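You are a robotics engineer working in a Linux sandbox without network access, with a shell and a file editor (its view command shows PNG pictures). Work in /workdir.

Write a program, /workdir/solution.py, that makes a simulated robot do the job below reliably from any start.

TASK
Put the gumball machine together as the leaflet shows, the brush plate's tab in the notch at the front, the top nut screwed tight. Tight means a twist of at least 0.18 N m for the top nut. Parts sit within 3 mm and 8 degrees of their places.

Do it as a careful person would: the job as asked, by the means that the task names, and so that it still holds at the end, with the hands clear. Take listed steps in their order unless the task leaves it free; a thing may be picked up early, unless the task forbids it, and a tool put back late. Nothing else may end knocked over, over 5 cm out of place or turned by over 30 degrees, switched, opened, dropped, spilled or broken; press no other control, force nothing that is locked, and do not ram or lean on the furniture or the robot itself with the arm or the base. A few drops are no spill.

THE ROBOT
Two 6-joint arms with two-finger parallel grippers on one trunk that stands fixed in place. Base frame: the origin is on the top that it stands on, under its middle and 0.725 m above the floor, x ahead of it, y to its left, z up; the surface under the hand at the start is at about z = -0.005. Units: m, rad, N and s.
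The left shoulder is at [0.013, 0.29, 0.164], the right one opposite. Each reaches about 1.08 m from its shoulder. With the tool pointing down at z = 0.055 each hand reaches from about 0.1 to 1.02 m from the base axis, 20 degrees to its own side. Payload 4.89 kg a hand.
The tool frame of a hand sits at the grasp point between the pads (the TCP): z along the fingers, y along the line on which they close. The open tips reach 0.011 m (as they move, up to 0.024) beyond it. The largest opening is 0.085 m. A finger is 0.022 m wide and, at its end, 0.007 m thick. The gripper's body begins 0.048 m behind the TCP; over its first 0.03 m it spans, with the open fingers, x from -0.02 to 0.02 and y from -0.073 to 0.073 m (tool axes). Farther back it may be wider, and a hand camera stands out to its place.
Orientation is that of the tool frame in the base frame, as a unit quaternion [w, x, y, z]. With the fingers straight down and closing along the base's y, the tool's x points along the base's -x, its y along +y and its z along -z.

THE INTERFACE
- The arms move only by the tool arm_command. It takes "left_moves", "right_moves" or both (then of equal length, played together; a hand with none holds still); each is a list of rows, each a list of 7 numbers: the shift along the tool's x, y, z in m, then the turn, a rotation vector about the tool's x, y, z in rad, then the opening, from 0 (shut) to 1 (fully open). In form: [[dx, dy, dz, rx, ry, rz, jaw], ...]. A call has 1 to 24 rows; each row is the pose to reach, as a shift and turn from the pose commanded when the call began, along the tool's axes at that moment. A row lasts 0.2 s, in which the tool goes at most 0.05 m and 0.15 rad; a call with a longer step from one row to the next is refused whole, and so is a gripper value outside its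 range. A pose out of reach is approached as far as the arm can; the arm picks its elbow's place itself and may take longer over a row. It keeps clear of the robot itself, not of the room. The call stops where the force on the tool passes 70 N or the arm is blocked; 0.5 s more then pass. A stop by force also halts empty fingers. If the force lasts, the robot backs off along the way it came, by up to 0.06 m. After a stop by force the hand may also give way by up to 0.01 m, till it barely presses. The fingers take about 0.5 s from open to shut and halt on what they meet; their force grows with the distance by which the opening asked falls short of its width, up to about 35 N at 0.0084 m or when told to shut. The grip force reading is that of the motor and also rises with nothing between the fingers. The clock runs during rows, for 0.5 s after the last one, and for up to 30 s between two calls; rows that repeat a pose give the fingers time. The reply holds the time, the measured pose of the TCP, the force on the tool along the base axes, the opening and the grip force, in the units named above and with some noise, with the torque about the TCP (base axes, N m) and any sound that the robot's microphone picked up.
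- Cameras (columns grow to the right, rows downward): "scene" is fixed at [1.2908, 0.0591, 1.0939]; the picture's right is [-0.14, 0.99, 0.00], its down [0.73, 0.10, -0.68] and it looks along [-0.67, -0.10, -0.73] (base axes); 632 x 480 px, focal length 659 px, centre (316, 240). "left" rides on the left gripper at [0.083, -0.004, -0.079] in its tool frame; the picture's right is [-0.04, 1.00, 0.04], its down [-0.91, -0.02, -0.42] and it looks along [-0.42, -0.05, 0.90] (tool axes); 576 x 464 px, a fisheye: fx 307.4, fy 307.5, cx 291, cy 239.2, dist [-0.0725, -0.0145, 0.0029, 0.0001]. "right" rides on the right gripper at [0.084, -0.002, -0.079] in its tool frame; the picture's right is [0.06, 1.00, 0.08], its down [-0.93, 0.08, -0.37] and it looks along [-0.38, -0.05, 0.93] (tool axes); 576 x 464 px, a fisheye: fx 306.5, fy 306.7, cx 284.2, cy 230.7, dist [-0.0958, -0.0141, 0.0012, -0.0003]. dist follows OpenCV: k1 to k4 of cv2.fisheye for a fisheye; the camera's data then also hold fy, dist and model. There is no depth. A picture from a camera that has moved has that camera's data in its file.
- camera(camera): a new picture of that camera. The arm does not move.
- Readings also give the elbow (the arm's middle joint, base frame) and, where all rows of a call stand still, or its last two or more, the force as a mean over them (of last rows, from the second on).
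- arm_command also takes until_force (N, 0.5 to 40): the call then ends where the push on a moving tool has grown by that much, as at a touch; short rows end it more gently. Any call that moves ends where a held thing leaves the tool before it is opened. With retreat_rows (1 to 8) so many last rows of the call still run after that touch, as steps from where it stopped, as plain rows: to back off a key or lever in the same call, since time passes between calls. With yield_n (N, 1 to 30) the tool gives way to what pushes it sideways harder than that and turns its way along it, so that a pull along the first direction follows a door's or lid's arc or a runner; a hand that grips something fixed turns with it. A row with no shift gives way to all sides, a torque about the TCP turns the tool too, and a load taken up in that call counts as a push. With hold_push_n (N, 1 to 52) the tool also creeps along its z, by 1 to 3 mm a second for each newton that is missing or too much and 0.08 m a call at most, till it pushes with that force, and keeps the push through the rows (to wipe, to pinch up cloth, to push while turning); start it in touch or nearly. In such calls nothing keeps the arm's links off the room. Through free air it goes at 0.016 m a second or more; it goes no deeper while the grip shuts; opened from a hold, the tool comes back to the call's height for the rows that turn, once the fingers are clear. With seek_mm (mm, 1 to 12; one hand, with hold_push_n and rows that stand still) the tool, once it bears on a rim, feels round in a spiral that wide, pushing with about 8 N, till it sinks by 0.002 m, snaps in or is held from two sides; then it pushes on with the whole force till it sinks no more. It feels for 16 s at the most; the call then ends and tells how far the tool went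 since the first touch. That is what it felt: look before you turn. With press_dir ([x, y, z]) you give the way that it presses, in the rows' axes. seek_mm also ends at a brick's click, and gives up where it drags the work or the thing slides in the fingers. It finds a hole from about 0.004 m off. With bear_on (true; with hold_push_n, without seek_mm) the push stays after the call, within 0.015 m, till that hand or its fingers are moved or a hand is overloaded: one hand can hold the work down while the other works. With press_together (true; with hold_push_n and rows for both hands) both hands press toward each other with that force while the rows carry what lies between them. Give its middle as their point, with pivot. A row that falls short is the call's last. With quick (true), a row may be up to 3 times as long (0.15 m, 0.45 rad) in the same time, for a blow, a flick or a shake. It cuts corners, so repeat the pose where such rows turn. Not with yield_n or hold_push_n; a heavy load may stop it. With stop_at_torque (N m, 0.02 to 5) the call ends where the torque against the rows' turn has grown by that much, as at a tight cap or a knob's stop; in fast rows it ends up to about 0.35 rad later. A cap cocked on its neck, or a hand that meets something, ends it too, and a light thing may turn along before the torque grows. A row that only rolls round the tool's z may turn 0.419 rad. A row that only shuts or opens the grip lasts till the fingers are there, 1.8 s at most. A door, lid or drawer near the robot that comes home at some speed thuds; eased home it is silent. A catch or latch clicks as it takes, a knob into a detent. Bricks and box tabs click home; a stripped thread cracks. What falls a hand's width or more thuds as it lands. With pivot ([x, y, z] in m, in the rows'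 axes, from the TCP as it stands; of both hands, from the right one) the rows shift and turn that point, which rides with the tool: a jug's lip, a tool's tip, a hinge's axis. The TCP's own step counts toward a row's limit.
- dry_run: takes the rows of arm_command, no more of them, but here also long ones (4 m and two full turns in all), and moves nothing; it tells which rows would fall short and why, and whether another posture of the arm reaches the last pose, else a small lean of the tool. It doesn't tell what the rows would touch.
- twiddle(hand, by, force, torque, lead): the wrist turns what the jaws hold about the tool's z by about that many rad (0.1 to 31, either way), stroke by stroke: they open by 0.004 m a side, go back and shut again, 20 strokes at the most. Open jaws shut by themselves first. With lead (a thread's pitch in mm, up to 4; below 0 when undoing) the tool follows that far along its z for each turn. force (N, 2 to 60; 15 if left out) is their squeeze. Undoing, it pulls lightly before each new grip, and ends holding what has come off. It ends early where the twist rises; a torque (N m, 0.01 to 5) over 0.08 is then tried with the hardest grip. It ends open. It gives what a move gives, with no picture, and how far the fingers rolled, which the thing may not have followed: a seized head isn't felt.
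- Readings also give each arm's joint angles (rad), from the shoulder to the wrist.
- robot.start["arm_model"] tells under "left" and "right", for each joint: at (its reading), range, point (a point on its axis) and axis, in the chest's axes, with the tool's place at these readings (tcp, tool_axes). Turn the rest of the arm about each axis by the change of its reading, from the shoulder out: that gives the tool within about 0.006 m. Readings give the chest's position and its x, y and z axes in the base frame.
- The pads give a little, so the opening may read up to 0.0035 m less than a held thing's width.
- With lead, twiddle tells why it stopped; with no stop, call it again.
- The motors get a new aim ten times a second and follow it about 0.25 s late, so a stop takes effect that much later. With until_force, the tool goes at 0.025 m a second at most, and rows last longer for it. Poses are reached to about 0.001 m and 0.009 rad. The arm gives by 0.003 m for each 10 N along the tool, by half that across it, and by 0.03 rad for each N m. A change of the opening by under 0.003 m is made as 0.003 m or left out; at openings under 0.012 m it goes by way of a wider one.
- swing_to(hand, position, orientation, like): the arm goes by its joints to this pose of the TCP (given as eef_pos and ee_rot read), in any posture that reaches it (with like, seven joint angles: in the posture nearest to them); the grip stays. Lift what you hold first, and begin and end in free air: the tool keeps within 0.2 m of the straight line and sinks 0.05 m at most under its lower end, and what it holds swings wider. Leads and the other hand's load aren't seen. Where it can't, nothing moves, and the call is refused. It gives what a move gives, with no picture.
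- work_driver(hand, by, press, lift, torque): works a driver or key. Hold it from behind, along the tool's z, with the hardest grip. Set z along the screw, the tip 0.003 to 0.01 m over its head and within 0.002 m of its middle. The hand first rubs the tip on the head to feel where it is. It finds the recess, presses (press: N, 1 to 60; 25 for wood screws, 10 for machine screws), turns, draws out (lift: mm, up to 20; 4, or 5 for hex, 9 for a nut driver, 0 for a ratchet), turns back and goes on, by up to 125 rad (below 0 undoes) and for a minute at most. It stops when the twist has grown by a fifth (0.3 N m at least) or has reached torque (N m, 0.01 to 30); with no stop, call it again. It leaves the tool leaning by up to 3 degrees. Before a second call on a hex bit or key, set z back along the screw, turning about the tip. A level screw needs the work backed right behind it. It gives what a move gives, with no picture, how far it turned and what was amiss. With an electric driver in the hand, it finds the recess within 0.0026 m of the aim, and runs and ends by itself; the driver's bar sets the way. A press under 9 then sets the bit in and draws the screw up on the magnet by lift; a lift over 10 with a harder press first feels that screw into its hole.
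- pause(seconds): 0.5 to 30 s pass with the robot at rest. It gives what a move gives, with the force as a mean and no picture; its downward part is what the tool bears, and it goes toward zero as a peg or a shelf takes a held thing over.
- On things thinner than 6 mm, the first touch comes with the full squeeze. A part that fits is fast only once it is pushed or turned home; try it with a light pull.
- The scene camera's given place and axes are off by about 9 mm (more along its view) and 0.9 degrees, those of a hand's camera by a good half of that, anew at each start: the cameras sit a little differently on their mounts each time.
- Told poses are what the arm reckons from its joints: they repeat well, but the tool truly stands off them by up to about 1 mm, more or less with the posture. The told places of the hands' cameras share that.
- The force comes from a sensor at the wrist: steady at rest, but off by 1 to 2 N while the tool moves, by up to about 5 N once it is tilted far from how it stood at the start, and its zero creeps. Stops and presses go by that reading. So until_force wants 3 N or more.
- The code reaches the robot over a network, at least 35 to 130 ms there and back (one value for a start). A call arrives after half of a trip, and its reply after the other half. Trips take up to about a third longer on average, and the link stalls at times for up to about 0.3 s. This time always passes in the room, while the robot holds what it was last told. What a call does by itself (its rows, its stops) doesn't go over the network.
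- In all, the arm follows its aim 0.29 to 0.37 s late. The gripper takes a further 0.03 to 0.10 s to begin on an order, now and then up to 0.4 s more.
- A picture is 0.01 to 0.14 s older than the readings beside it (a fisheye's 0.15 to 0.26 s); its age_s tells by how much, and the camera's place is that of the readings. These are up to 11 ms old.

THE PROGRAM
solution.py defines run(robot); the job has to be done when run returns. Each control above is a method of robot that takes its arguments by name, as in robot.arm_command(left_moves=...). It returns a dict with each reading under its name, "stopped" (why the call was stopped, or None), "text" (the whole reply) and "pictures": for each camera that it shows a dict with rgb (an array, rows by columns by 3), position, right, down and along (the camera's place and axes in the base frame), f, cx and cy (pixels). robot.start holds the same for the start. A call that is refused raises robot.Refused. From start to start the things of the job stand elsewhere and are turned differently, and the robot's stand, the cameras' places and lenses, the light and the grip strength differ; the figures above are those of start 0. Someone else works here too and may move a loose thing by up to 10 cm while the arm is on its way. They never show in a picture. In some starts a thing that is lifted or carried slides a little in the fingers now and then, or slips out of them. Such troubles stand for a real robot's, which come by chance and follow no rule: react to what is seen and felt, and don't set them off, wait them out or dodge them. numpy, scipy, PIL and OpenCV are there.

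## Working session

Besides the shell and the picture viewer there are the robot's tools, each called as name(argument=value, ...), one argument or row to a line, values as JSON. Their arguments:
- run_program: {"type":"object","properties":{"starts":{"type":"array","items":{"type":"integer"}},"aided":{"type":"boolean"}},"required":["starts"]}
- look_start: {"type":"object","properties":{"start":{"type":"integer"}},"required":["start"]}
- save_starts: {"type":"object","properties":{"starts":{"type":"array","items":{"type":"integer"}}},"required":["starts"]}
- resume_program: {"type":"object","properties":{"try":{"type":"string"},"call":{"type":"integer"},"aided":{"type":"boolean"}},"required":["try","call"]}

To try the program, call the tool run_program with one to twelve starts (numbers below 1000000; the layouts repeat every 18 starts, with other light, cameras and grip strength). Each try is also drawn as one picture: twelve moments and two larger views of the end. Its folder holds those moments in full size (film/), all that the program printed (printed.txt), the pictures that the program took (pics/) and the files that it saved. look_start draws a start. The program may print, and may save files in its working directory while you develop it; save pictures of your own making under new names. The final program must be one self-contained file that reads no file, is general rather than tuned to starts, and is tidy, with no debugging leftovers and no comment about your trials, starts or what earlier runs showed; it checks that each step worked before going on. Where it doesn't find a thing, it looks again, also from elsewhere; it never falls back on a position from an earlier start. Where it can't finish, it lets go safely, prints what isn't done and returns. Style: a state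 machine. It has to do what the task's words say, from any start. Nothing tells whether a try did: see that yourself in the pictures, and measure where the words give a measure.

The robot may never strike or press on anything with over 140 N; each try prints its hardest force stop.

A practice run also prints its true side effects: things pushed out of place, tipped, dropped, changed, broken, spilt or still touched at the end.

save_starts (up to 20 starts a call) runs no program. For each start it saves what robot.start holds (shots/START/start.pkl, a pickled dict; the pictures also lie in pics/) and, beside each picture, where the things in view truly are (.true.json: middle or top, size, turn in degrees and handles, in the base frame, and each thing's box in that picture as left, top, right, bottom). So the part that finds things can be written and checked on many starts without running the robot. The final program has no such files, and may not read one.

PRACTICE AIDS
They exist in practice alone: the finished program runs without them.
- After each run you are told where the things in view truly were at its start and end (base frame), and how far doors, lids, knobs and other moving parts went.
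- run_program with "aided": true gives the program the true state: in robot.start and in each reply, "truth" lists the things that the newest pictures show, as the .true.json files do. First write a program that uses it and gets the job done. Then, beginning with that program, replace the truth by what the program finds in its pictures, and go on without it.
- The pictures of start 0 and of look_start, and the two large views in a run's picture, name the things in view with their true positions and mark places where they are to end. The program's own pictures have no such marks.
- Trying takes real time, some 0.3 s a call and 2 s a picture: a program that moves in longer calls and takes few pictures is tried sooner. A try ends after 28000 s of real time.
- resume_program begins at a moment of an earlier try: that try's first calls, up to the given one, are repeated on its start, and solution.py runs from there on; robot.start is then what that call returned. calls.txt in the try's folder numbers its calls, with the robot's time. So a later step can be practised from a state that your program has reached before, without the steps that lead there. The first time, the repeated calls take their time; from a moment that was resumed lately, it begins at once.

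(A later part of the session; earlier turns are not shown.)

View /tmp/v.png

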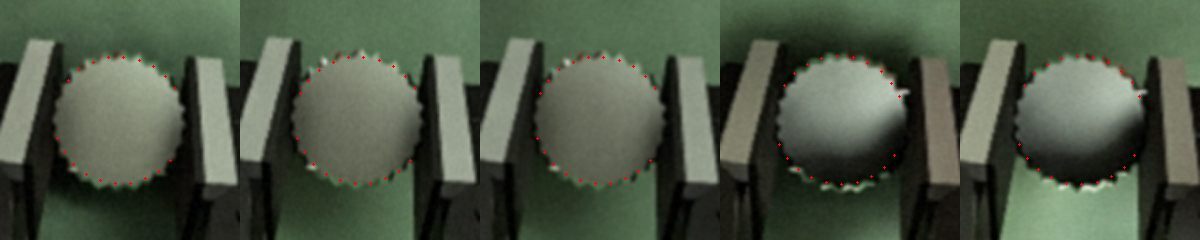

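```bash
cd /workdir && cat dev/t_nut3.py | cut -c1-260; sed -n "/^class View/,/^def calibrate_aim/p" src/d_view.py | grep -v '^$' | head -150
```

```text
import sys; sys.argv=['x']
exec(open('dev/pics.py').read())
for s in range(150,162):
    run=f'044_start{s}';L=open(f'runs/{run}/log.txt').read().split('\n')
    k=[i for i,l in enumerate(L) if l.endswith('6 SCREW')]
    if not k: continue
    k=k[-1];c=int(L[k].split()[1]);j=undump(f'runs/{run}/state{c}.pkl')[0]
    g=[i for i,l in enumerate(L[:k]) if l.endswith('6 GRASP')][-1];n=int(re.search(r'pic (\d+)',L[g+1] if 'fit' in L[g+1] else L[g+2])[1])
    P=[pic(run,i) for i in (n-2,n-1,n)];P=[p for p in P if p['state'] in('APPROACH','GRASP')];V=[p['view'] for p in P]
    t=P[-2]['things'][NUT];T=inverse(P[-1]['tool'])
    one=t.fitted(V[-1:],on_the_level(NUT),0.005);hov=t.fitted(V[:1],on_the_level(NUT),0.005);tri=t.fitted(V,on_the_level(NUT,0.005),0.005)
    rod=apply(inverse(j.hand.pose()),j.base.point(222))
    print(s,j.hand.side,'rod in tool',(rod[:2]*1e3).round(1),'load',(j.hand.load.position[:2]*1e3).round(1),*[(apply(T,x.position)[:2]*1e3).round(1) for x in(one,hov,tri)],'dz %.1f ag %.2f'%((tri.position-t.position)[2]*1e3,tri.agreement),re.search(r'true-est 
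class View:
    """One picture, with the place that it was taken from; balls and solids cover what blocks the sight."""
    def __init__(self, picture, lens, balls=np.zeros((0, 4)), solids=()):
        self.rgb, self.lens, self.told = np.ascontiguousarray(picture["rgb"], np.uint8), lens, told_pose(picture)
        self.smooth = cv2.GaussianBlur(self.rgb.astype(np.float32), (0, 0), 0.8)
        self.balls, self.solids = balls, list(solids)
        self.clear = self.unblocked()
    @property
    def pose(self):
        return self.told @ self.lens.correction
    @property
    def eye(self):
        return self.pose[:3, 3]
    def pixels(self, points):
        return self.lens.pixels(apply(inverse(self.pose), points))
    def rays(self, pixels):
        return self.lens.rays(np.asarray(pixels, float)) @ self.pose[:3, :3].T
    @cached_property
    def tones(self):
        """For each pixel, on a log scale: how green, how warm and how bright it is."""
        logs = np.log(cv2.GaussianBlur(self.smooth, (0, 0), 1) + 8)
        return logs @ np.float32([[-0.5, 0.5, 0.33], [1, 0, 0.34], [-0.5, -0.5, 0.33]])
    @cached_property
    def table(self):
        """Which pixels have the colour of the table."""
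        green, warm, _ = np.moveaxis(self.tones - self.lens.table_tone, -1, 0)
        return np.uint8((green > -0.5 * self.lens.table_green)
                        & (np.abs(warm) < 0.04 + 0.35 * (green + self.lens.table_green)))
    @cached_property
    def paper(self):
        """How much each pixel looks like a part of a white sheet, from 0 to 1."""
        green, warm, bright = np.moveaxis(self.tones - self.lens.table_tone, -1, 0)
        white = np.clip(1 + 2 * bright, 0, 1) * np.clip(-4 * green / self.lens.table_green - 1.7, 0, 1)
        white = cv2.morphologyEx(np.float32(white * (np.abs(warm - 0.05) < 0.11)), cv2.MORPH_OPEN, np.ones((3, 3)))
        return cv2.morphologyEx(white, cv2.MORPH_CLOSE, cv2.getStructuringElement(cv2.MORPH_ELLIPSE, (21, 21)))
    @cached_property
    def ink(self):
        return np.uint8(cv2.morphologyEx(self.tones[..., 2], cv2.MORPH_BLACKHAT, np.ones((11, 11))) * self.paper > 0.2)
    @cached_property
    def red(self):
        return np.uint8(self.smooth[..., 0] > 1.5 * self.smooth[..., 1] + 5)
    def unblocked(self):
        """Which pixels have a free sight."""
        centres = apply(inverse(self.pose), self.balls[:, :3])
        limits = np.sqrt(np.maximum(1 - (self.balls[:, 3] / length(centres)) ** 2, 0))
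        clear = np.all(self.lens.all_rays[2::4, 2::4] @ unit(centres).T < limits, -1)
        clear = cv2.resize(np.uint8(clear), self.rgb.shape[1::-1]) * (self.lens.all_rays[..., 2] > np.cos(1.07))
        for corners in self.solids:
            between = np.linspace(corners[:, None], corners[None], 4).reshape(-1, 3)
            cv2.fillConvexPoly(clear, cv2.convexHull(np.int32(np.rint(self.pixels(between)))), 0)
        return clear
    def without(self, solids):
        """The same view, but blind for what these solids cover."""
        view = copy.copy(self)
        view.solids = self.solids + list(solids)
        view.clear = view.unblocked()
        return view
def least_squares(residuals, guess, spread, tolerance, rounds=4):
    """Gauss-Newton with Cauchy weights; spread tells how far from zero each unknown may lie."""
    values = np.array(guess, float)
    for _ in range(rounds):
        errors = residuals(values)
        slopes = np.column_stack([(residuals(values + step) - errors) / 1e-6
                                  for step in 1e-6 * np.eye(len(values))])
        weighted = slopes.T / (tolerance ** 2 + errors ** 2)
        values -= np.linalg.solve(weighted @ slopes + np.diag(spread ** -2.0),
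                                  weighted @ errors + values / spread ** 2)
    return values
def small_pose(values):
    return frame(values[:3], rotation(values[3:6]))
# A shade weighs red, green and blue. At an edge it falls outward; with ANY, each change counts.
# With a fourth number of 1, a thin line of that shade is meant instead of an edge.
ANY, BRIGHT, DARK = (0, 0, 0, 0), (0.4, 0.4, 0.4, 0), (-0.4, -0.4, -0.4, 0)
RED, BLUE, YELLOW, WHITE = (0.3, -0.45, 0.15, 0), (-0.3, -0.15, 0.45, 0), (0.5, 0, -0.5, 0), (0.4, 0, 0.4, 0)
SHADOW, NOT_GREEN, GLASS = (0, -1.5, 0, 0), (1, -1.8, 1, 0), (1.6, -2.4, 1.8, 0)
DARK_LINE, PALE_LINE = (0, -1.5, 0, 1), (0, 0.5, 0.5, 1)
@dataclass
class Edges:
    """Samples of an outline: points, directions along it and out of the thing, and shades."""
    points: np.ndarray
    along: np.ndarray
    outward: np.ndarray
    shades: np.ndarray
    def __post_init__(self):
        for name, values in vars(self).items():
            setattr(self, name, np.broadcast_to(values, (len(self.points), np.shape(values)[-1])))
    def __add__(self, other):
        return Edges(*map(np.concatenate, zip(vars(self).values(), vars(other).values())))
    def __getitem__(self, chosen):
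        return Edges(*(values[chosen] for values in vars(self).values()))
    def seen(self, view, pose):
        """Their pixels, and their outward normals in the picture, with the thing at that pose."""
        pixels, ahead, outside = view.pixels(apply(pose, [
            self.points, self.points + 0.1 * MM * self.along, self.points + 0.1 * MM * self.outward]))
        normals = unit(ahead - pixels) @ QUARTER_TURN
        return pixels, normals * np.sign(np.sum(normals * (outside - pixels), -1, keepdims=True))
def joined(edges):
    return sum(edges[1:], edges[0])
def straight_edge(first, last, outward, shade, count):
    return Edges(np.linspace(first, last, count + 2)[1:-1], unit(np.subtract(last, first)), outward, shade)
def edge_strength(view, pixels, normals, shades):
    """How much the picture looks like these edges or lines at these pixels."""
    def colours(offset):
        return sample(view.smooth, pixels + offset * normals)
    change = colours(-0.75) - colours(0.75)
    if shades[..., 3].any():
        change = np.where(shades[..., 3:], colours(0) - (colours(-2) + colours(2)) / 2, change)
    weights = shades[..., :3]
    strength = np.where(weights.any(-1), np.sum(change * weights, -1), 0.7 * length(change))
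    return strength * sample(view.clear, pixels, cv2.INTER_NEAREST)
def nearest_edges(view, pixels, normals, shades, reach):
    """The places of the edges within reach along the normals, and their strengths (0: none)."""
    steps = np.arange(-reach, reach + 0.1, 0.5)
    spots = pixels[:, None] + steps[:, None] * normals[:, None]
    strength = edge_strength(view, spots, normals[:, None], shades[:, None])
    before, middle, after = strength[:, :-2], strength[:, 1:-1], strength[:, 2:]
    peaks = np.where((middle >= before) & (middle > after) & (before > 0) & (after > 0), middle, 0)
    best = np.arange(len(pixels)), np.argmax(peaks / (1 + (steps[1:-1] / reach) ** 2), 1)
    fine = 0.25 * (before - after)[best] / np.minimum((before - 2 * middle + after)[best], -1e-6)
    return spots[:, 1:-1][best] + np.clip(fine, -0.5, 0.5)[:, None] * normals, peaks[best]
def best_shift(view, pixels, normals, shades, reach):
    """The shift of a whole outline, within reach, that lays it on the most edges."""
    best, step = np.zeros(2), 1.5 if reach > 8 else 1.0
    for span in (np.arange(-reach, reach + 0.1, step), np.arange(-1, 1.1, 0.5)):
        shifts = best + np.stack(np.meshgrid(span, span), -1).reshape(-1, 2)
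        strength = edge_strength(view, pixels + shifts[:, None], normals, shades)
        best = shifts[np.argmax(np.sqrt(np.clip(strength, 0, 40)).sum(1))]
    return best
def calibrate_colour(views):
    """Learn the tone in which a camera shows the table, and how much greener that is than plain things."""
    lens = views[0].lens
    tones = np.concatenate([view.tones[(lens.all_rays @ view.pose[2, :3] < -0.5) & (view.clear > 0)]
                            for view in views])
    purity = tones[:, 0] - np.abs(tones[:, 1])
    table = purity > np.percentile(purity, 85)
    for _ in range(5):
        lens.table_tone = np.median(tones[table], 0)
        green, warm, bright = (tones - lens.table_tone).T
        plain = (green < -0.05) & ~table & (np.abs(warm) < 0.15) & (np.abs(bright) < 0.7)
        lens.table_green = max(-np.median(np.append(green[plain], 0)), 0.06)
        table = (green > -lens.table_green / 2) & (np.abs(warm) < 0.12)
def keypoints(view):
    """Rays (camera frame) and descriptors of the marks that a view shows when laid flat."""
    span = np.linspace(-1.5, 1.5, 840)
    ground = np.stack([*np.meshgrid(span, -span), np.full((len(span),) * 2, -1.0)], -1)
    ground = (ground @ view.told[:3, :3]).astype(np.float32)
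    pixels = view.lens.pixels(ground)
    grey = sample(cv2.cvtColor(view.rgb, cv2.COLOR_RGB2GRAY), pixels, cv2.INTER_CUBIC)
    clear = cv2.erode(sample(view.clear, pixels, cv2.INTER_NEAREST), np.ones((15, 15)))
    marks, descriptors = cv2.SIFT_create(2500, contrastThreshold=0.03,
```

```bash
cd /workdir && ls && wc -l src/*.py && ls runs | tail -20 && cat dev/build.sh && cat dev/short.sh
```

```text
bak
dev
pics
runs
shots
solution.py
src
start0
   103 src/a_head.py
   287 src/b_plan.py
   133 src/c_hand.py
   289 src/d_view.py
   358 src/e_parts.py
   214 src/f_find.py
   274 src/g_bench.py
   252 src/h_grips.py
   570 src/i_job.py
  2480 total
076_start621
076_start638
077_start638
078_start620
078_start638
078_start656
078_start674
079_start674
080_start692
080_start696
080_start697
080_start698
080_start699
080_start700
080_start701
080_start702
080_start703
080_start704
080_start705
080_start706
#!/bin/bash
# usage: build.sh "python statements" [extra file]
cd /workdir; cat src/*.py dev/wrap.py $2 > solution.py; echo "$1" >> solution.py; python -c "import ast;ast.parse(open('solution.py').read())"
#!/bin/bash
for d in /workdir/runs/$1*; do echo "== ${d##*/} $(grep -c SLID $d/log.txt) slid, $(grep -c 'feel True' $d/log.txt) touches"; grep -n -E '^[A-Z_]+:|^the [^g]|^the g[al]|^not |heard|Traceback|Error' $d/log.txt | cut -c1-110 | head -${2:-25}; done
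```

```bash
cd /workdir && cat src/i_job.py
```

```text
# ---------------------------------------------------------------------------------------------
# The job
# ---------------------------------------------------------------------------------------------

class State(Enum):
    SURVEY = auto()     # find the base, the parts and the leaflets
    CHOOSE = auto()     # choose a hand and a grip for the next part
    SIGHT = auto()      # see just where the machine stands
    APPROACH = auto()   # go over the part and look at it again
    GRASP = auto()
    STAND_UP = auto()   # turn a part upright that had fallen over
    PINCH = auto()      # lift a part that lies upside down or hangs askew
    TOPPLE = auto()     # let it sink onto the table, right side up
    SET_DOWN = auto()   # put it on the table, to take it anew
    CARRY = auto()      # bring it over the rod
    AIM = auto()        # look at the part in the hand, and line it up with the rod
    LOWER = auto()      # feel the way down to its seat
    RELEASE = auto()
    PRESS = auto()      # push the gasket home
    SCREW = auto()      # start the nut on its thread
    TIGHTEN = auto()
    INSPECT = auto()    # see that the part sits in its place
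    NEXT = auto()       # go on to the next part
    RETRY = auto()      # lift the part off the machine, to aim anew
    RECOVER = auto()    # get the hand free after a step that failed
    SEEK = auto()       # find a part that was lost
    FINISH = auto()
    DONE = auto()


TOUCH = 4               # N; a touch that the force sensor tells from its noise
MOST_SETBACKS = 10      # for each part
MOST_ATTEMPTS = 20      # to take a part
THREAD_PITCH = 1.0      # mm
TORQUES = (0.28, 0.28, 0.28, 0.28, 0.25, 0.22, 0.22, 0.2, 0.19, 0.19)   # N m; weak fingers slip at the higher ones


def twist_reached(stopped, asked):
    """The torque that a twiddle came to, by why it stopped."""
    told = re.search(r"at about ([0-9.]+) N m", stopped)
    return float(told[1]) if told else asked * ("torque asked" in stopped)


class Job:
    """Each state is the method of that name; it returns the next state, or raises Trouble."""

    def __init__(self, robot):
        self.bench = Bench(robot)
        self.state, self.attempts, self.setbacks = State.SURVEY, 0, 0
        self.grip, self.failed = None, []   # the grip in use; those that came to nothing on this part
        self.spot = None                    # where the part is to be set down; None: it goes on the machine
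        self.way_back = None                # the spot and the yaw at which it was taken off the table
        self.topple_at = None               # the stance in which a pinched part touches the table
        self.lost_at = None
        self.felt_seat = False              # whether the hand has felt the part reach its seat
        self.fit_error = np.eye(4)          # of a free fit to the part in the hand

    def run(self):
        while self.state is not State.DONE:
            self.state = self.act()

    def act(self):
        try:
            return getattr(self, self.state.name.lower())()
        except (Trouble, ArithmeticError, LookupError, ValueError, cv2.error) as trouble:
            print(f"{self.state.name}: {trouble}")
            self.setbacks += 3 if self.state is State.SEEK else 1
            if self.setbacks > MOST_SETBACKS + 2 or self.grip is None:
                return State.FINISH
            self.failed.append(self.grip)
            return State.RETRY if self.state in (State.LOWER, State.SCREW) and self.setbacks % 2 else State.RECOVER

    @property
    def step(self):
        return STEPS[len(self.bench.built)]

    @property
    def part(self):
        return self.step.part

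    @property
    def hand(self):
        return self.grip.hand

    @property
    def base(self):
        return self.bench.things[BASE]

    def look(self):
        return self.bench.look(self.hand, close=True)

    def metres(self, size):
        return size * self.bench.scale * MM

    def height(self):
        """Where the held part's foot is on the machine."""
        return (self.hand.carried().position[2] - self.base.position[2]) / self.metres(1)

    def over_part(self, height):
        grip, middle = self.grip, self.bench.things[self.part].middle
        foot = middle + self.metres(grip.step.part.middle_height) * tool_axes(grip.pick_yaw, grip.tip)[:, 2]
        return grip.stance(foot + height * grip.way_out, grip.pick_yaw, self.bench.scale, grip.tip)

    def holding_at(self, height):
        """The tool's pose that holds the part upright over its goal, with its foot at this height."""
        goal, held = self.base.pose if self.spot is None else self.spot, self.hand.load.pose
        tool = frame(axes=tool_axes(self.grip.place_yaw, self.grip.lean))
        tool = turned(tool, tilt_of(tool @ held) * unit(np.cross((tool @ held)[:3, 2], UP)), np.zeros(3))
        if self.part.period:
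            likenesses = 360 / self.part.period
            tool = turned(tool, wrap(likenesses * (yaw_of(goal) - yaw_of(tool @ held))) / likenesses * UP, np.zeros(3))
        return shifted(tool, goal[:3, 3] + self.metres(height) * UP - (tool @ held)[:3, 3])

    def rise(self, **options):
        """Go straight up: off the table, or off the machine till all is over its rod; whether it was stopped."""
        hand = self.hand
        lowest = hand.carried().position if hand.load else apply(hand.pose(), (-PAD_HALF_WIDTH, 0, PAD_TIP))
        at_machine = length((lowest - self.base.position)[:2]) < 0.08
        way = self.bench.table + (self.metres(OVER_ROD) if at_machine else LOW if hand.load else 0.15) - lowest[2]
        return way > 0.002 and hand.move(shifted(hand.pose(), way * UP), rest=1, **options)

    def go_over_rod(self):
        above = self.grip.stance(self.base.point(OVER_ROD + 15), self.grip.place_yaw, self.bench.scale)
        self.bench.make_way(self.hand, [above])
        self.bench.travel(self.hand, above)

    # The part in the hand

    def free_fit(self, thing, view, pinch):
        """The held part, fitted with all the freedom that it has between the pads."""
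        ahead, across, along = self.hand.pose()[:3, :3].T
        turns = [0.05 * across, 0.02 * np.cross(across, UP), 0.1 * bool(self.part.period) * UP]
        for reach in (0.005, 0):
            thing = thing.fitted([view], may_move([0.005 * ahead, 0.0001 * across, 0.005 * along], turns), reach, pinch)
        return thing

    def grip_point(self):
        """The point at which the pads hold the part."""
        aside = self.grip.side * self.metres(self.step.aside) * self.hand.pose()[:3, 1]
        return self.hand.carried().point(self.step.low + 5) + aside

    def best_turned(self, thing, view):
        spins = np.arange(-21, 22, 3) * DEG if self.part.period else [0]
        guesses = [replace(thing, pose=thing.pose @ upright((0, 0, 0), spin)) for spin in spins]
        return guesses[np.argmax([guess.evidence(view) for guess in guesses] - 0.3 * np.abs(spins))]

    def check_hold(self):
        """See whether the part has slid in the fingers; the view that was taken for it."""
        hand, view, pinch = self.hand, self.look(), self.grip_point()
        was, across = hand.carried(), hand.pose()[:3, 1]
        guesses = [replace(was, pose=shifted(turned(was.pose, sag * DEG * across, pinch), -slide * UP))
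                   for slide in (0, 0.005, 0.011) for sag in (0, -8, 8)]
        slid = max((self.free_fit(self.best_turned(guess, view), view, pinch) for guess in guesses),
                   key=lambda thing: thing.agreement - 0.5 * tilt_of(inverse(was.pose) @ thing.pose))
        # One view tells the depth poorly, and the tilt of a flat part too: these change only on clear evidence.
        turns = [0.01 * bool(self.part.period) * UP]
        if self.part in (SLEEVE, GLOBE):
            turns = [0.01 * across, 0.01 * np.cross(across, UP)]
        freedom = may_move([0.0003 * across, 0.001 * np.cross(across, UP)], turns)
        thing, rolled = (guess.fitted([view], freedom, 0.001, pinch) for guess in (was, self.best_turned(was, view)))
        if rolled.evidence(view) > thing.evidence(view) + 0.06:
            thing = rolled
        least = 0.2 if self.part is GLOBE else 0.35
        if slid.agreement > max(least + 0.1, thing.agreement + 0.2):
            thing = replace(slid, pose=slid.pose @ self.fit_error).fitted([view], freedom, 0.001, pinch)
        elif thing.agreement < least:
            raise Trouble(f"the {self.part.name} does not show in the fingers")
        hand.load = replace(thing, pose=inverse(hand.pose()) @ thing.pose)
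        return view

    # From the table to the machine

    def survey(self):
        self.bench.survey()
        return State.CHOOSE

    def choose(self):
        self.attempts += 1
        if self.attempts > MOST_ATTEMPTS:
            return State.FINISH
        if self.bench.things[self.part].part in PINCHES:
            return State.PINCH
        plan = plan_righting if self.bench.things[self.part].part.tip else plan_carry
        self.grip, self.spot = plan(self.bench, self.step, self.failed)
        self.bench.handled.add(self.part)
        self.felt_seat = False
        return State.SIGHT if self.spot is None else State.APPROACH

    def approach(self):
        bench, hand, part = self.bench, self.hand, self.part
        goal = self.base.point(OVER_ROD) if self.spot is None else self.spot[:3, 3]
        bench.make_way(hand, [self.over_part(HOVER), self.over_part(0),
                              self.grip.stance(goal, self.grip.place_yaw, bench.scale)])
        hand.opening = MAX_OPENING
        if bench.on_machine(bench.things[part].position):
            bench.travel(hand, self.over_part((self.base.point(OVER_ROD) - bench.things[part].position)[2]))
            return State.GRASP
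        for height in (HOVER, 0.035):
            bench.travel(hand, self.over_part(height), [part])
            view, was = self.look(), bench.things[part]
            thing = was.fitted([view], on_the_level(was.part), 0.007)
            vague = was.part in (LYING_GLOBE, LYING_NUT, LEANING_NUT)   # one view can't better what two have told
            if thing.agreement < (0.3 if vague else 0.45) or length(thing.middle - was.middle) > 0.008:
                print(f"the {part.name} is not where it was")
                bench.track_down(part, [view], np.append(was.middle[:2], bench.table))
                return State.CHOOSE
            if vague:
                break
            bench.things[part] = thing
            if bench.space(hand, [part]).clearance(self.over_part(0.035)) < 0.003:
                break
        return State.GRASP

    def take(self, stance, skew):
        """Bring the fingers round the part and shut them; held askew, it may be wider by skew."""
        hand, part, width = self.hand, self.part, self.metres(self.grip.step.width)
        hand.grip(width + skew + self.grip.step.spare * MM)
        goal = hand.arm.pose(stance)
        hand.move(shifted(goal, 0.025 * self.grip.way_out))
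        if hand.feel(goal[:3, 3] - hand.pose()[:3, 3], TOUCH):
            if length((hand.pose() - goal)[:3, 3]) > 0.003:
                raise Trouble(f"the fingers met something on their way to the {part.name}")
            hand.move(shifted(hand.pose(), 0.002 * self.grip.way_out))
        if not -0.0035 < hand.grip(0) - width < skew + 0.003 or hand.shut():
            raise Trouble(f"the fingers did not close on the {part.name}")
        thing = self.bench.things.pop(part)
        hand.load = replace(thing, pose=inverse(hand.pose()) @ thing.pose)

    def grasp(self):
        bench, hand, part, thing = self.bench, self.hand, self.part, self.bench.things[self.part]
        self.take(self.over_part(0), 0.006 * bool(self.grip.step.part.tip))
        if thing.part.tip:
            return State.STAND_UP
        view = self.look()
        if part is GLOBE:       # the pads tilt it as they shut
            thing = self.free_fit(thing, view, self.grip_point())
        else:
            thing = thing.fitted([view], on_the_level(part, growth=0.02 * (part is GASKET)), 0.005)
        hand.load = replace(thing, pose=inverse(hand.pose()) @ thing.pose)
        self.fit_error = inverse(self.free_fit(thing, view, self.grip_point()).pose) @ thing.pose
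        if not bench.on_machine(thing.position):
            self.way_back = thing.pose, self.grip.pick_yaw
        hand.move(shifted(hand.pose(), 0.015 * UP), 0.04)
        self.rise()
        taken = hand.carried()
        self.check_hold()
        if length(hand.carried().middle - taken.middle) > 0.005:
            raise Trouble(f"the {part.name} has slid in the fingers")
        return State.CARRY if self.spot is None else State.SET_DOWN

    def stand_up(self):
        hand, grip = self.hand, self.grip
        turn, middle = -grip.tip * hand.pose()[:3, 1], hand.carried().middle
        grip.tip, self.way_back = 0.0, (self.spot, grip.place_yaw)
        foot = middle - self.metres(grip.step.part.middle_height) * UP
        hand.load = Thing(grip.step.part, inverse(turned(hand.pose(), turn, middle)) @ frame(foot), self.bench.scale)
        hand.move(shifted(hand.pose(), (self.bench.table + LOW - foot[2]) * UP), 0.05)
        poses = [turned(hand.pose(), share * turn, hand.carried().middle) for share in np.linspace(0, 1, 24)]
        if turn.any() and self.bench.space(hand).clearance([*map(hand.arm.stance_of, poses)]).min() > 0.003:
            hand.play(poses)
        return State.SET_DOWN

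    def let_go(self):
        self.hand.load = None
        self.hand.move(shifted(self.hand.pose(), 0.0005 * UP))
        self.hand.grip(self.metres(self.grip.step.width) + 0.75 * self.grip.step.spare * MM)

    def pinch(self):
        self.grip, picks, self.topple_at = plan_pinch(self.bench, self.bench.things[self.part], self.failed)
        self.bench.make_way(self.hand, [picks[-1], picks[0], self.topple_at])
        self.hand.grip(0.02)
        self.bench.travel(self.hand, picks[-1], [self.part])
        self.take(picks[0], 0.001)
        self.rise()
        return State.TOPPLE

    def topple(self):
        hand = self.hand
        self.bench.travel(hand, raised(self.topple_at, 0.05))
        hand.feel(-0.08 * UP, TOUCH)
        self.lost_at = np.append(hand.carried().middle[:2], self.bench.table)
        self.let_go()
        if self.grip.step.slant:
            hand.feel(-BACK_OFF * unit(hand.pose()[:3, 2] + 0.2 * UP), 8)
        self.rise()
        hand.grip(MAX_OPENING)
        return State.SEEK

    def set_down(self):
        self.bench.carry(self.hand, self.holding_at(LOW / self.metres(1)), 0)
        with contextlib.suppress(Trouble):
            self.check_hold()
        self.hand.move(self.holding_at(30), rest=1)
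        if not self.hand.feel(-self.metres(55) * UP, TOUCH):
            raise Trouble(f"the {self.part.name} met no table")
        thing = self.hand.carried()
        self.lost_at = np.append(thing.position[:2], self.bench.table)
        self.bench.things[self.part] = replace(thing, pose=upright(self.lost_at, yaw_of(thing.pose)))
        self.let_go()
        self.rise()
        return State.SEEK if self.setbacks else State.CHOOSE

    def carry(self):
        self.bench.carry(self.hand, self.holding_at(OVER_ROD), self.metres(BASE.radius + self.part.radius + 30))
        return State.AIM

    # Onto the machine

    def seated(self, step):
        """A step's part as it is to sit on the machine."""
        looks = replace(GASKET, column=(COLLAR_RADIUS, COLLAR_TOP - step.seat)) if step.part is GASKET else step.part
        return Thing(looks, shifted(self.base.pose, self.metres(step.seat) * UP), self.bench.scale)

    def past_load(self, view):
        return view.without(self.hand.carried().solids()) if self.hand.load else view

    def look_past(self, view, guide):
        """Two views of the guide past the held part, with the hand turned as it is for this view."""
        bench, hand, above = self.bench, self.hand, self.hand.pose()
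        shifts = np.concatenate([reach * heading(all_round(18)) for reach in (0.03, 0.06, 0.09, 0.12)])
        stances = np.array([hand.arm.stance_of(shifted(above, shift)) for shift in shifts])
        room = bench.space(hand).clearance(np.linspace(hand.stance(), stances, 6))
        view = self.past_load(view)
        sight = [replace(guide, pose=shifted(guide.pose, -shift)).outline(view)[3] for shift in shifts]
        sight = np.where(room.min(0) > min(0.015, room[0, 0] - 0.001), sight, 0)
        worth = np.outer(sight, sight) * np.clip(length(shifts - shifts[:, None]), 0.01, 0.15)
        views = []
        for chosen in np.unravel_index(np.argmax(worth), worth.shape) if worth.any() else ():
            hand.follow([hand.stance(), stances[chosen]])
            views.append(self.past_load(self.look()))
        return views

    def guide(self):
        """What shows best where the machine stands."""
        return self.seated(STEPS[PARTS.index(LID)]) if LID in self.bench.built else self.base

    def follow_machine(self, views, reach=0.006):
        """Take the machine's place from these views; whether they allow that it is there."""
        guide = self.guide()
        seen = guide.fitted(views, on_the_level(guide.part, 0.001), reach)
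        if seen.agreement < 0.4:
            return not seen.seen
        self.base.pose = seen.pose @ inverse(guide.pose) @ self.base.pose
        self.base.pose[2, 3] = self.bench.table
        return True

    def sight(self):
        """The hand is turned as it will be with the part, so that its camera errs alike on part and machine."""
        if not self.hand.load:
            self.go_over_rod()
        if not self.follow_machine(self.look_past(self.look(), self.guide())):
            raise Trouble("the machine is not where it was")
        return State.AIM if self.hand.load else State.APPROACH

    def aim(self):
        guide = self.guide()
        guide = guide.fitted([self.past_load(self.check_hold())], on_the_level(guide.part), 0)
        if guide.seen and guide.agreement < 0.4:
            raise Trouble("the machine is not where it was")
        self.rise()
        self.hand.move(self.holding_at(OVER_ROD), rest=1)
        self.check_hold()
        return State.LOWER

    def taps(self):
        """Poses just above the place where the part has met something, from which it may go past that."""
        pose, axis = shifted(self.hand.pose(), 0.002 * UP), self.hand.carried().position
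        pitch = 0.0005 if self.part is WHEEL else 0.0008
        return ([turned(pose, turn * DEG * UP, axis) for turn in ((0, 2, -2, 4, -4) if self.part is PLATE else [0])]
                + [shifted(pose, pitch * ring * out) for ring in (1, 2, 3) for out in heading(all_round(5 * ring))])

    def lower(self):
        hand, step = self.hand, self.step
        while self.height() > step.entry + 9:
            if hand.move(self.holding_at(max(self.height() - 100, step.entry + 6)), 0.025, until_force=6):
                raise Trouble(f"the {self.part.name} met something above its guide")
        self.check_hold()
        line = self.holding_at(step.entry + 4)
        hand.move(line, rest=1)
        deepest, last_touch, taps = np.inf, np.inf, []
        for _ in range(90):
            stroke = self.metres(np.clip(self.height() - step.stop + 6, 6, 45))
            touched = hand.feel((line - hand.pose())[:3, 3] * (1, 1, 0) - stroke * UP, step.push)
            height = self.height()
            if height < step.seat - 4.5:
                raise Trouble(f"the {self.part.name} met nothing at its seat")
            if not touched:
                continue
            went_on = height < deepest - 2
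            if height < step.stop + (5 if self.part is NUT and went_on and taps else 2.3):
                self.felt_seat = height < last_touch - 2.5
                return State.SCREW if self.part is NUT else State.RELEASE
            if went_on:
                deepest, taps = height, self.taps()
            if len(taps) <= 25 and height < step.stop + step.slack:
                return State.RELEASE
            if not taps:
                break
            line, last_touch = taps.pop(0), height
            hand.move(line, rest=1)
        raise Trouble(f"the {self.part.name} does not go down to its seat")

    def release(self):
        self.let_go()
        self.rise()
        return State.PRESS if self.part is GASKET else State.INSPECT

    def press(self):
        """Walk the gasket down the collar with the shut fingers, on two opposite sides by turns, till it is flat."""
        hand, stances = plan_press(self.bench)
        self.grip.hand, poses, tops = hand, [hand.arm.pose(stance) for stance in stances], [OVER_COLLAR, 98]
        hand.grip(0)
        self.bench.make_way(hand, [raised(stances[0], 0.16), *stances[::5]])
        self.bench.travel(hand, raised(stances[0], 0.16))
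        hand.move(poses[0], rest=1)
        for force in np.minimum(np.arange(14, 50, 3), 32).tolist():
            hand.feel(self.metres(tops[-1] - force / 1.7 - OVER_COLLAR) * UP, force)
            tops.append(OVER_COLLAR + (hand.pose()[2, 3] - poses[0][2, 3]) / self.metres(1))
            hand.move(poses[0])
            self.felt_seat = max(tops[-6:]) + np.ptp(tops[-6:]) / 2 < self.step.seat + 13
            if self.felt_seat:
                break
            hand.play(poses + poses[-1:])
            poses.reverse()
        self.rise()
        return State.INSPECT

    def screw(self):
        hand, axis, stroke = self.hand, self.hand.carried().position, 2.5
        for angle in (max(stroke - 2.9 - hand.stance()[TURN], 0.3), -stroke):
            hand.play([turned(hand.pose(), share * angle * UP, axis) for share in np.linspace(0.05, 1, 20)],
                      hold_push_n=4)
        before = self.height()
        hand.feel(0.006 * UP, 7)
        if self.height() > before + 1.5:
            raise Trouble("the top nut did not catch its thread")
        self.let_go()
        return State.TIGHTEN

    def tighten(self):
        hand, rolled, tight = self.hand, 0.0, 0
        if length((hand.pose()[:3, 3] - self.base.position)[:2]) > 0.005 or abs(hand.stance()[LEAN]) > 0.1:
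            self.go_over_rod()
        for torque in TORQUES:
            foot = max(self.step.stop - THREAD_PITCH * rolled / (2 * np.pi), self.step.seat)
            yaw = azimuth(hand.pose()[:3, 1]) - np.pi / 2
            hand.move(frame(self.base.point(foot + 7) + PAD_TIP * UP, tool_axes(yaw, 0)))
            reply = self.bench.link.call("twiddle", hand=hand.side, by=15, torque=torque, lead=THREAD_PITCH)
            hand.opening = float(hand.read("width"))
            rolled += reply["fingers rolled"]
            tight = tight + 1 if twist_reached(reply["stopped"] or "", torque) >= min(torque, 0.22) else 0
            if tight == 2:
                hand.move(shifted(hand.pose(), 0.04 * UP))
                return State.INSPECT
        raise Trouble("the top nut does not come tight")

    def find_on_machine(self, views):
        """The part as it lies on its seat, or has stuck above that."""
        seated, step = self.seated(self.step), self.step
        heights = np.arange(0, {GASKET: 25, GLOBE: 18}.get(self.part, 12), 3.5)
        yaws = {WHEEL: range(0, 120, 6), PLATE: range(-20, 21, 5)}.get(self.part, [0])
        guesses = [replace(seated, pose=seated.pose @ upright(self.metres(height) * UP, yaw * DEG))
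                   for height in heights for yaw in yaws]
        turns = 0.05 * np.diag([self.part not in (GLOBE, NUT)] * 2 + [bool(self.part.period)])
        freedom = may_move(0.005 * np.eye(3), turns)
        fits = [thing.fitted(views, freedom, 0.01 if step.aside else 0.003).fitted(views, freedom, 0)
                for thing in (seated, likeliest(guesses, views, 0.002))]
        return max(fits, key=lambda thing: thing.agreement)

    def sits(self, thing):
        """Whether a part was seen to be in its place, with no side of it standing proud."""
        seated, likenesses = self.seated(self.step), 360 / (self.part.period or 1)
        offset, error = thing.middle - seated.middle, inverse(seated.pose) @ thing.pose
        proud = offset[2] + self.metres(self.part.radius) * tilt_of(error)
        return (thing.agreement > 0.35 and length(offset[:2]) < 0.006 and proud < (0.009 if self.felt_seat else 0.0055)
                and abs(wrap(likenesses * yaw_of(error))) < likenesses * 7 * DEG)

    def inspect(self):
        self.hand.grip(MAX_OPENING)
        views = [self.look()]
        views += self.look_past(views[0], self.seated(self.step))
        self.follow_machine([view.without(self.seated(self.step).solids()) for view in views])
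        if not self.sits(self.find_on_machine(views)):
            raise Trouble(f"the {self.part.name} does not show in its place")
        return State.NEXT

    def next(self):
        self.bench.things.pop(self.part, None)
        self.bench.built.append(self.part)
        self.attempts, self.setbacks, self.failed = 0, 0, []
        return State.CHOOSE if len(self.bench.built) < len(STEPS) else State.FINISH

    # When a step has failed

    def put_down(self):
        """Lower the load onto whatever is under it."""
        with contextlib.suppress(Trouble):
            self.hand.feel((self.bench.table - 0.005 - self.hand.carried().position[2]) * UP, TOUCH)

    def bare_spot(self):
        """A spot with room to set the load down, and the hand's yaw there."""
        thing, turns = self.hand.carried(), wrap(all_round(24))
        yaws = azimuth(self.hand.pose()[:3, 1]) - np.pi / 2 + turns
        places = [*itertools.islice(self.bench.free_spots(self.part, thing), self.setbacks % 4, 60, 4)]
        worth = np.minimum([room_at(self.bench, self.grip, place, yaws)[0] for place in places], 0.04)
        place, turn = np.unravel_index(np.argmax(worth - 0.004 * np.abs(turns)), worth.shape)
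        return upright(places[place], yaw_of(thing.pose) + turns[turn]), yaws[turn]

    def retry(self):
        if not self.hand.load or self.hand.shut() or self.rise(until_force=10):
            return State.RECOVER
        return State.SIGHT

    def recover(self):
        hand = self.hand
        if hand.load and hand.load.part in PINCHES:
            self.put_down()
        if hand.load and not hand.shut() and not self.rise(until_force=10):
            self.spot, yaw = self.way_back or self.bare_spot()
            self.grip, self.way_back = replace(self.grip, place_yaw=yaw), None
            return State.SET_DOWN
        last_seen = hand.carried() if hand.load else self.bench.things.get(self.part, self.base)
        self.lost_at = np.append(last_seen.middle[:2], self.bench.table)
        if hand.opening < MAX_OPENING:
            self.let_go()
            with contextlib.suppress(Trouble):
                hand.move(shifted(hand.pose(), 0.03 * self.grip.way_out))
                self.rise()
            hand.grip(MAX_OPENING)
        return State.SEEK

    def seek(self):
        if self.setbacks > MOST_SETBACKS:
            return State.FINISH
        bench, part = self.bench, self.part
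        views = bench.look_twice(self.base.point(self.step.seat + part.middle_height), 0.29)
        if not self.follow_machine(views, 0.012) and self.find_on_machine(views).agreement < 0.45:
            views = bench.measure_base()
        if not bench.find(part, views) and length(self.lost_at - self.base.position) < 0.2:
            thing = self.find_on_machine(views)
            if thing.agreement > 0.45:
                offset = apply(inverse(self.base.sized), thing.position) / MM
                if part in (GASKET, NUT) and length(offset[:2]) < 4 and offset[2] < self.step.stop + 1.5:
                    bench.things.pop(part, None)
                    return State.PRESS if part is GASKET else State.TIGHTEN
                bench.things[part] = thing
                return State.NEXT if self.sits(thing) else State.CHOOSE
            if part is GASKET and (thing := hanging_gasket(views, self.base.position, bench.scale)).agreement > 0.3:
                bench.things[part] = thing
                return State.CHOOSE
        bench.track_down(part, views, self.lost_at)
        return State.CHOOSE

    def finish(self):
        for hand in self.bench.hands:
            with contextlib.suppress(Trouble):
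                if hand.load:
                    self.put_down()
                    self.let_go()
                    self.rise()
                self.bench.draw_in(hand)
        missing = [part.name for part in PARTS if part not in self.bench.built]
        print("not fitted: " + ", ".join(missing) if missing else "the gumball machine is put together")
        return State.DONE


def run(robot):
    Job(robot).run()
```

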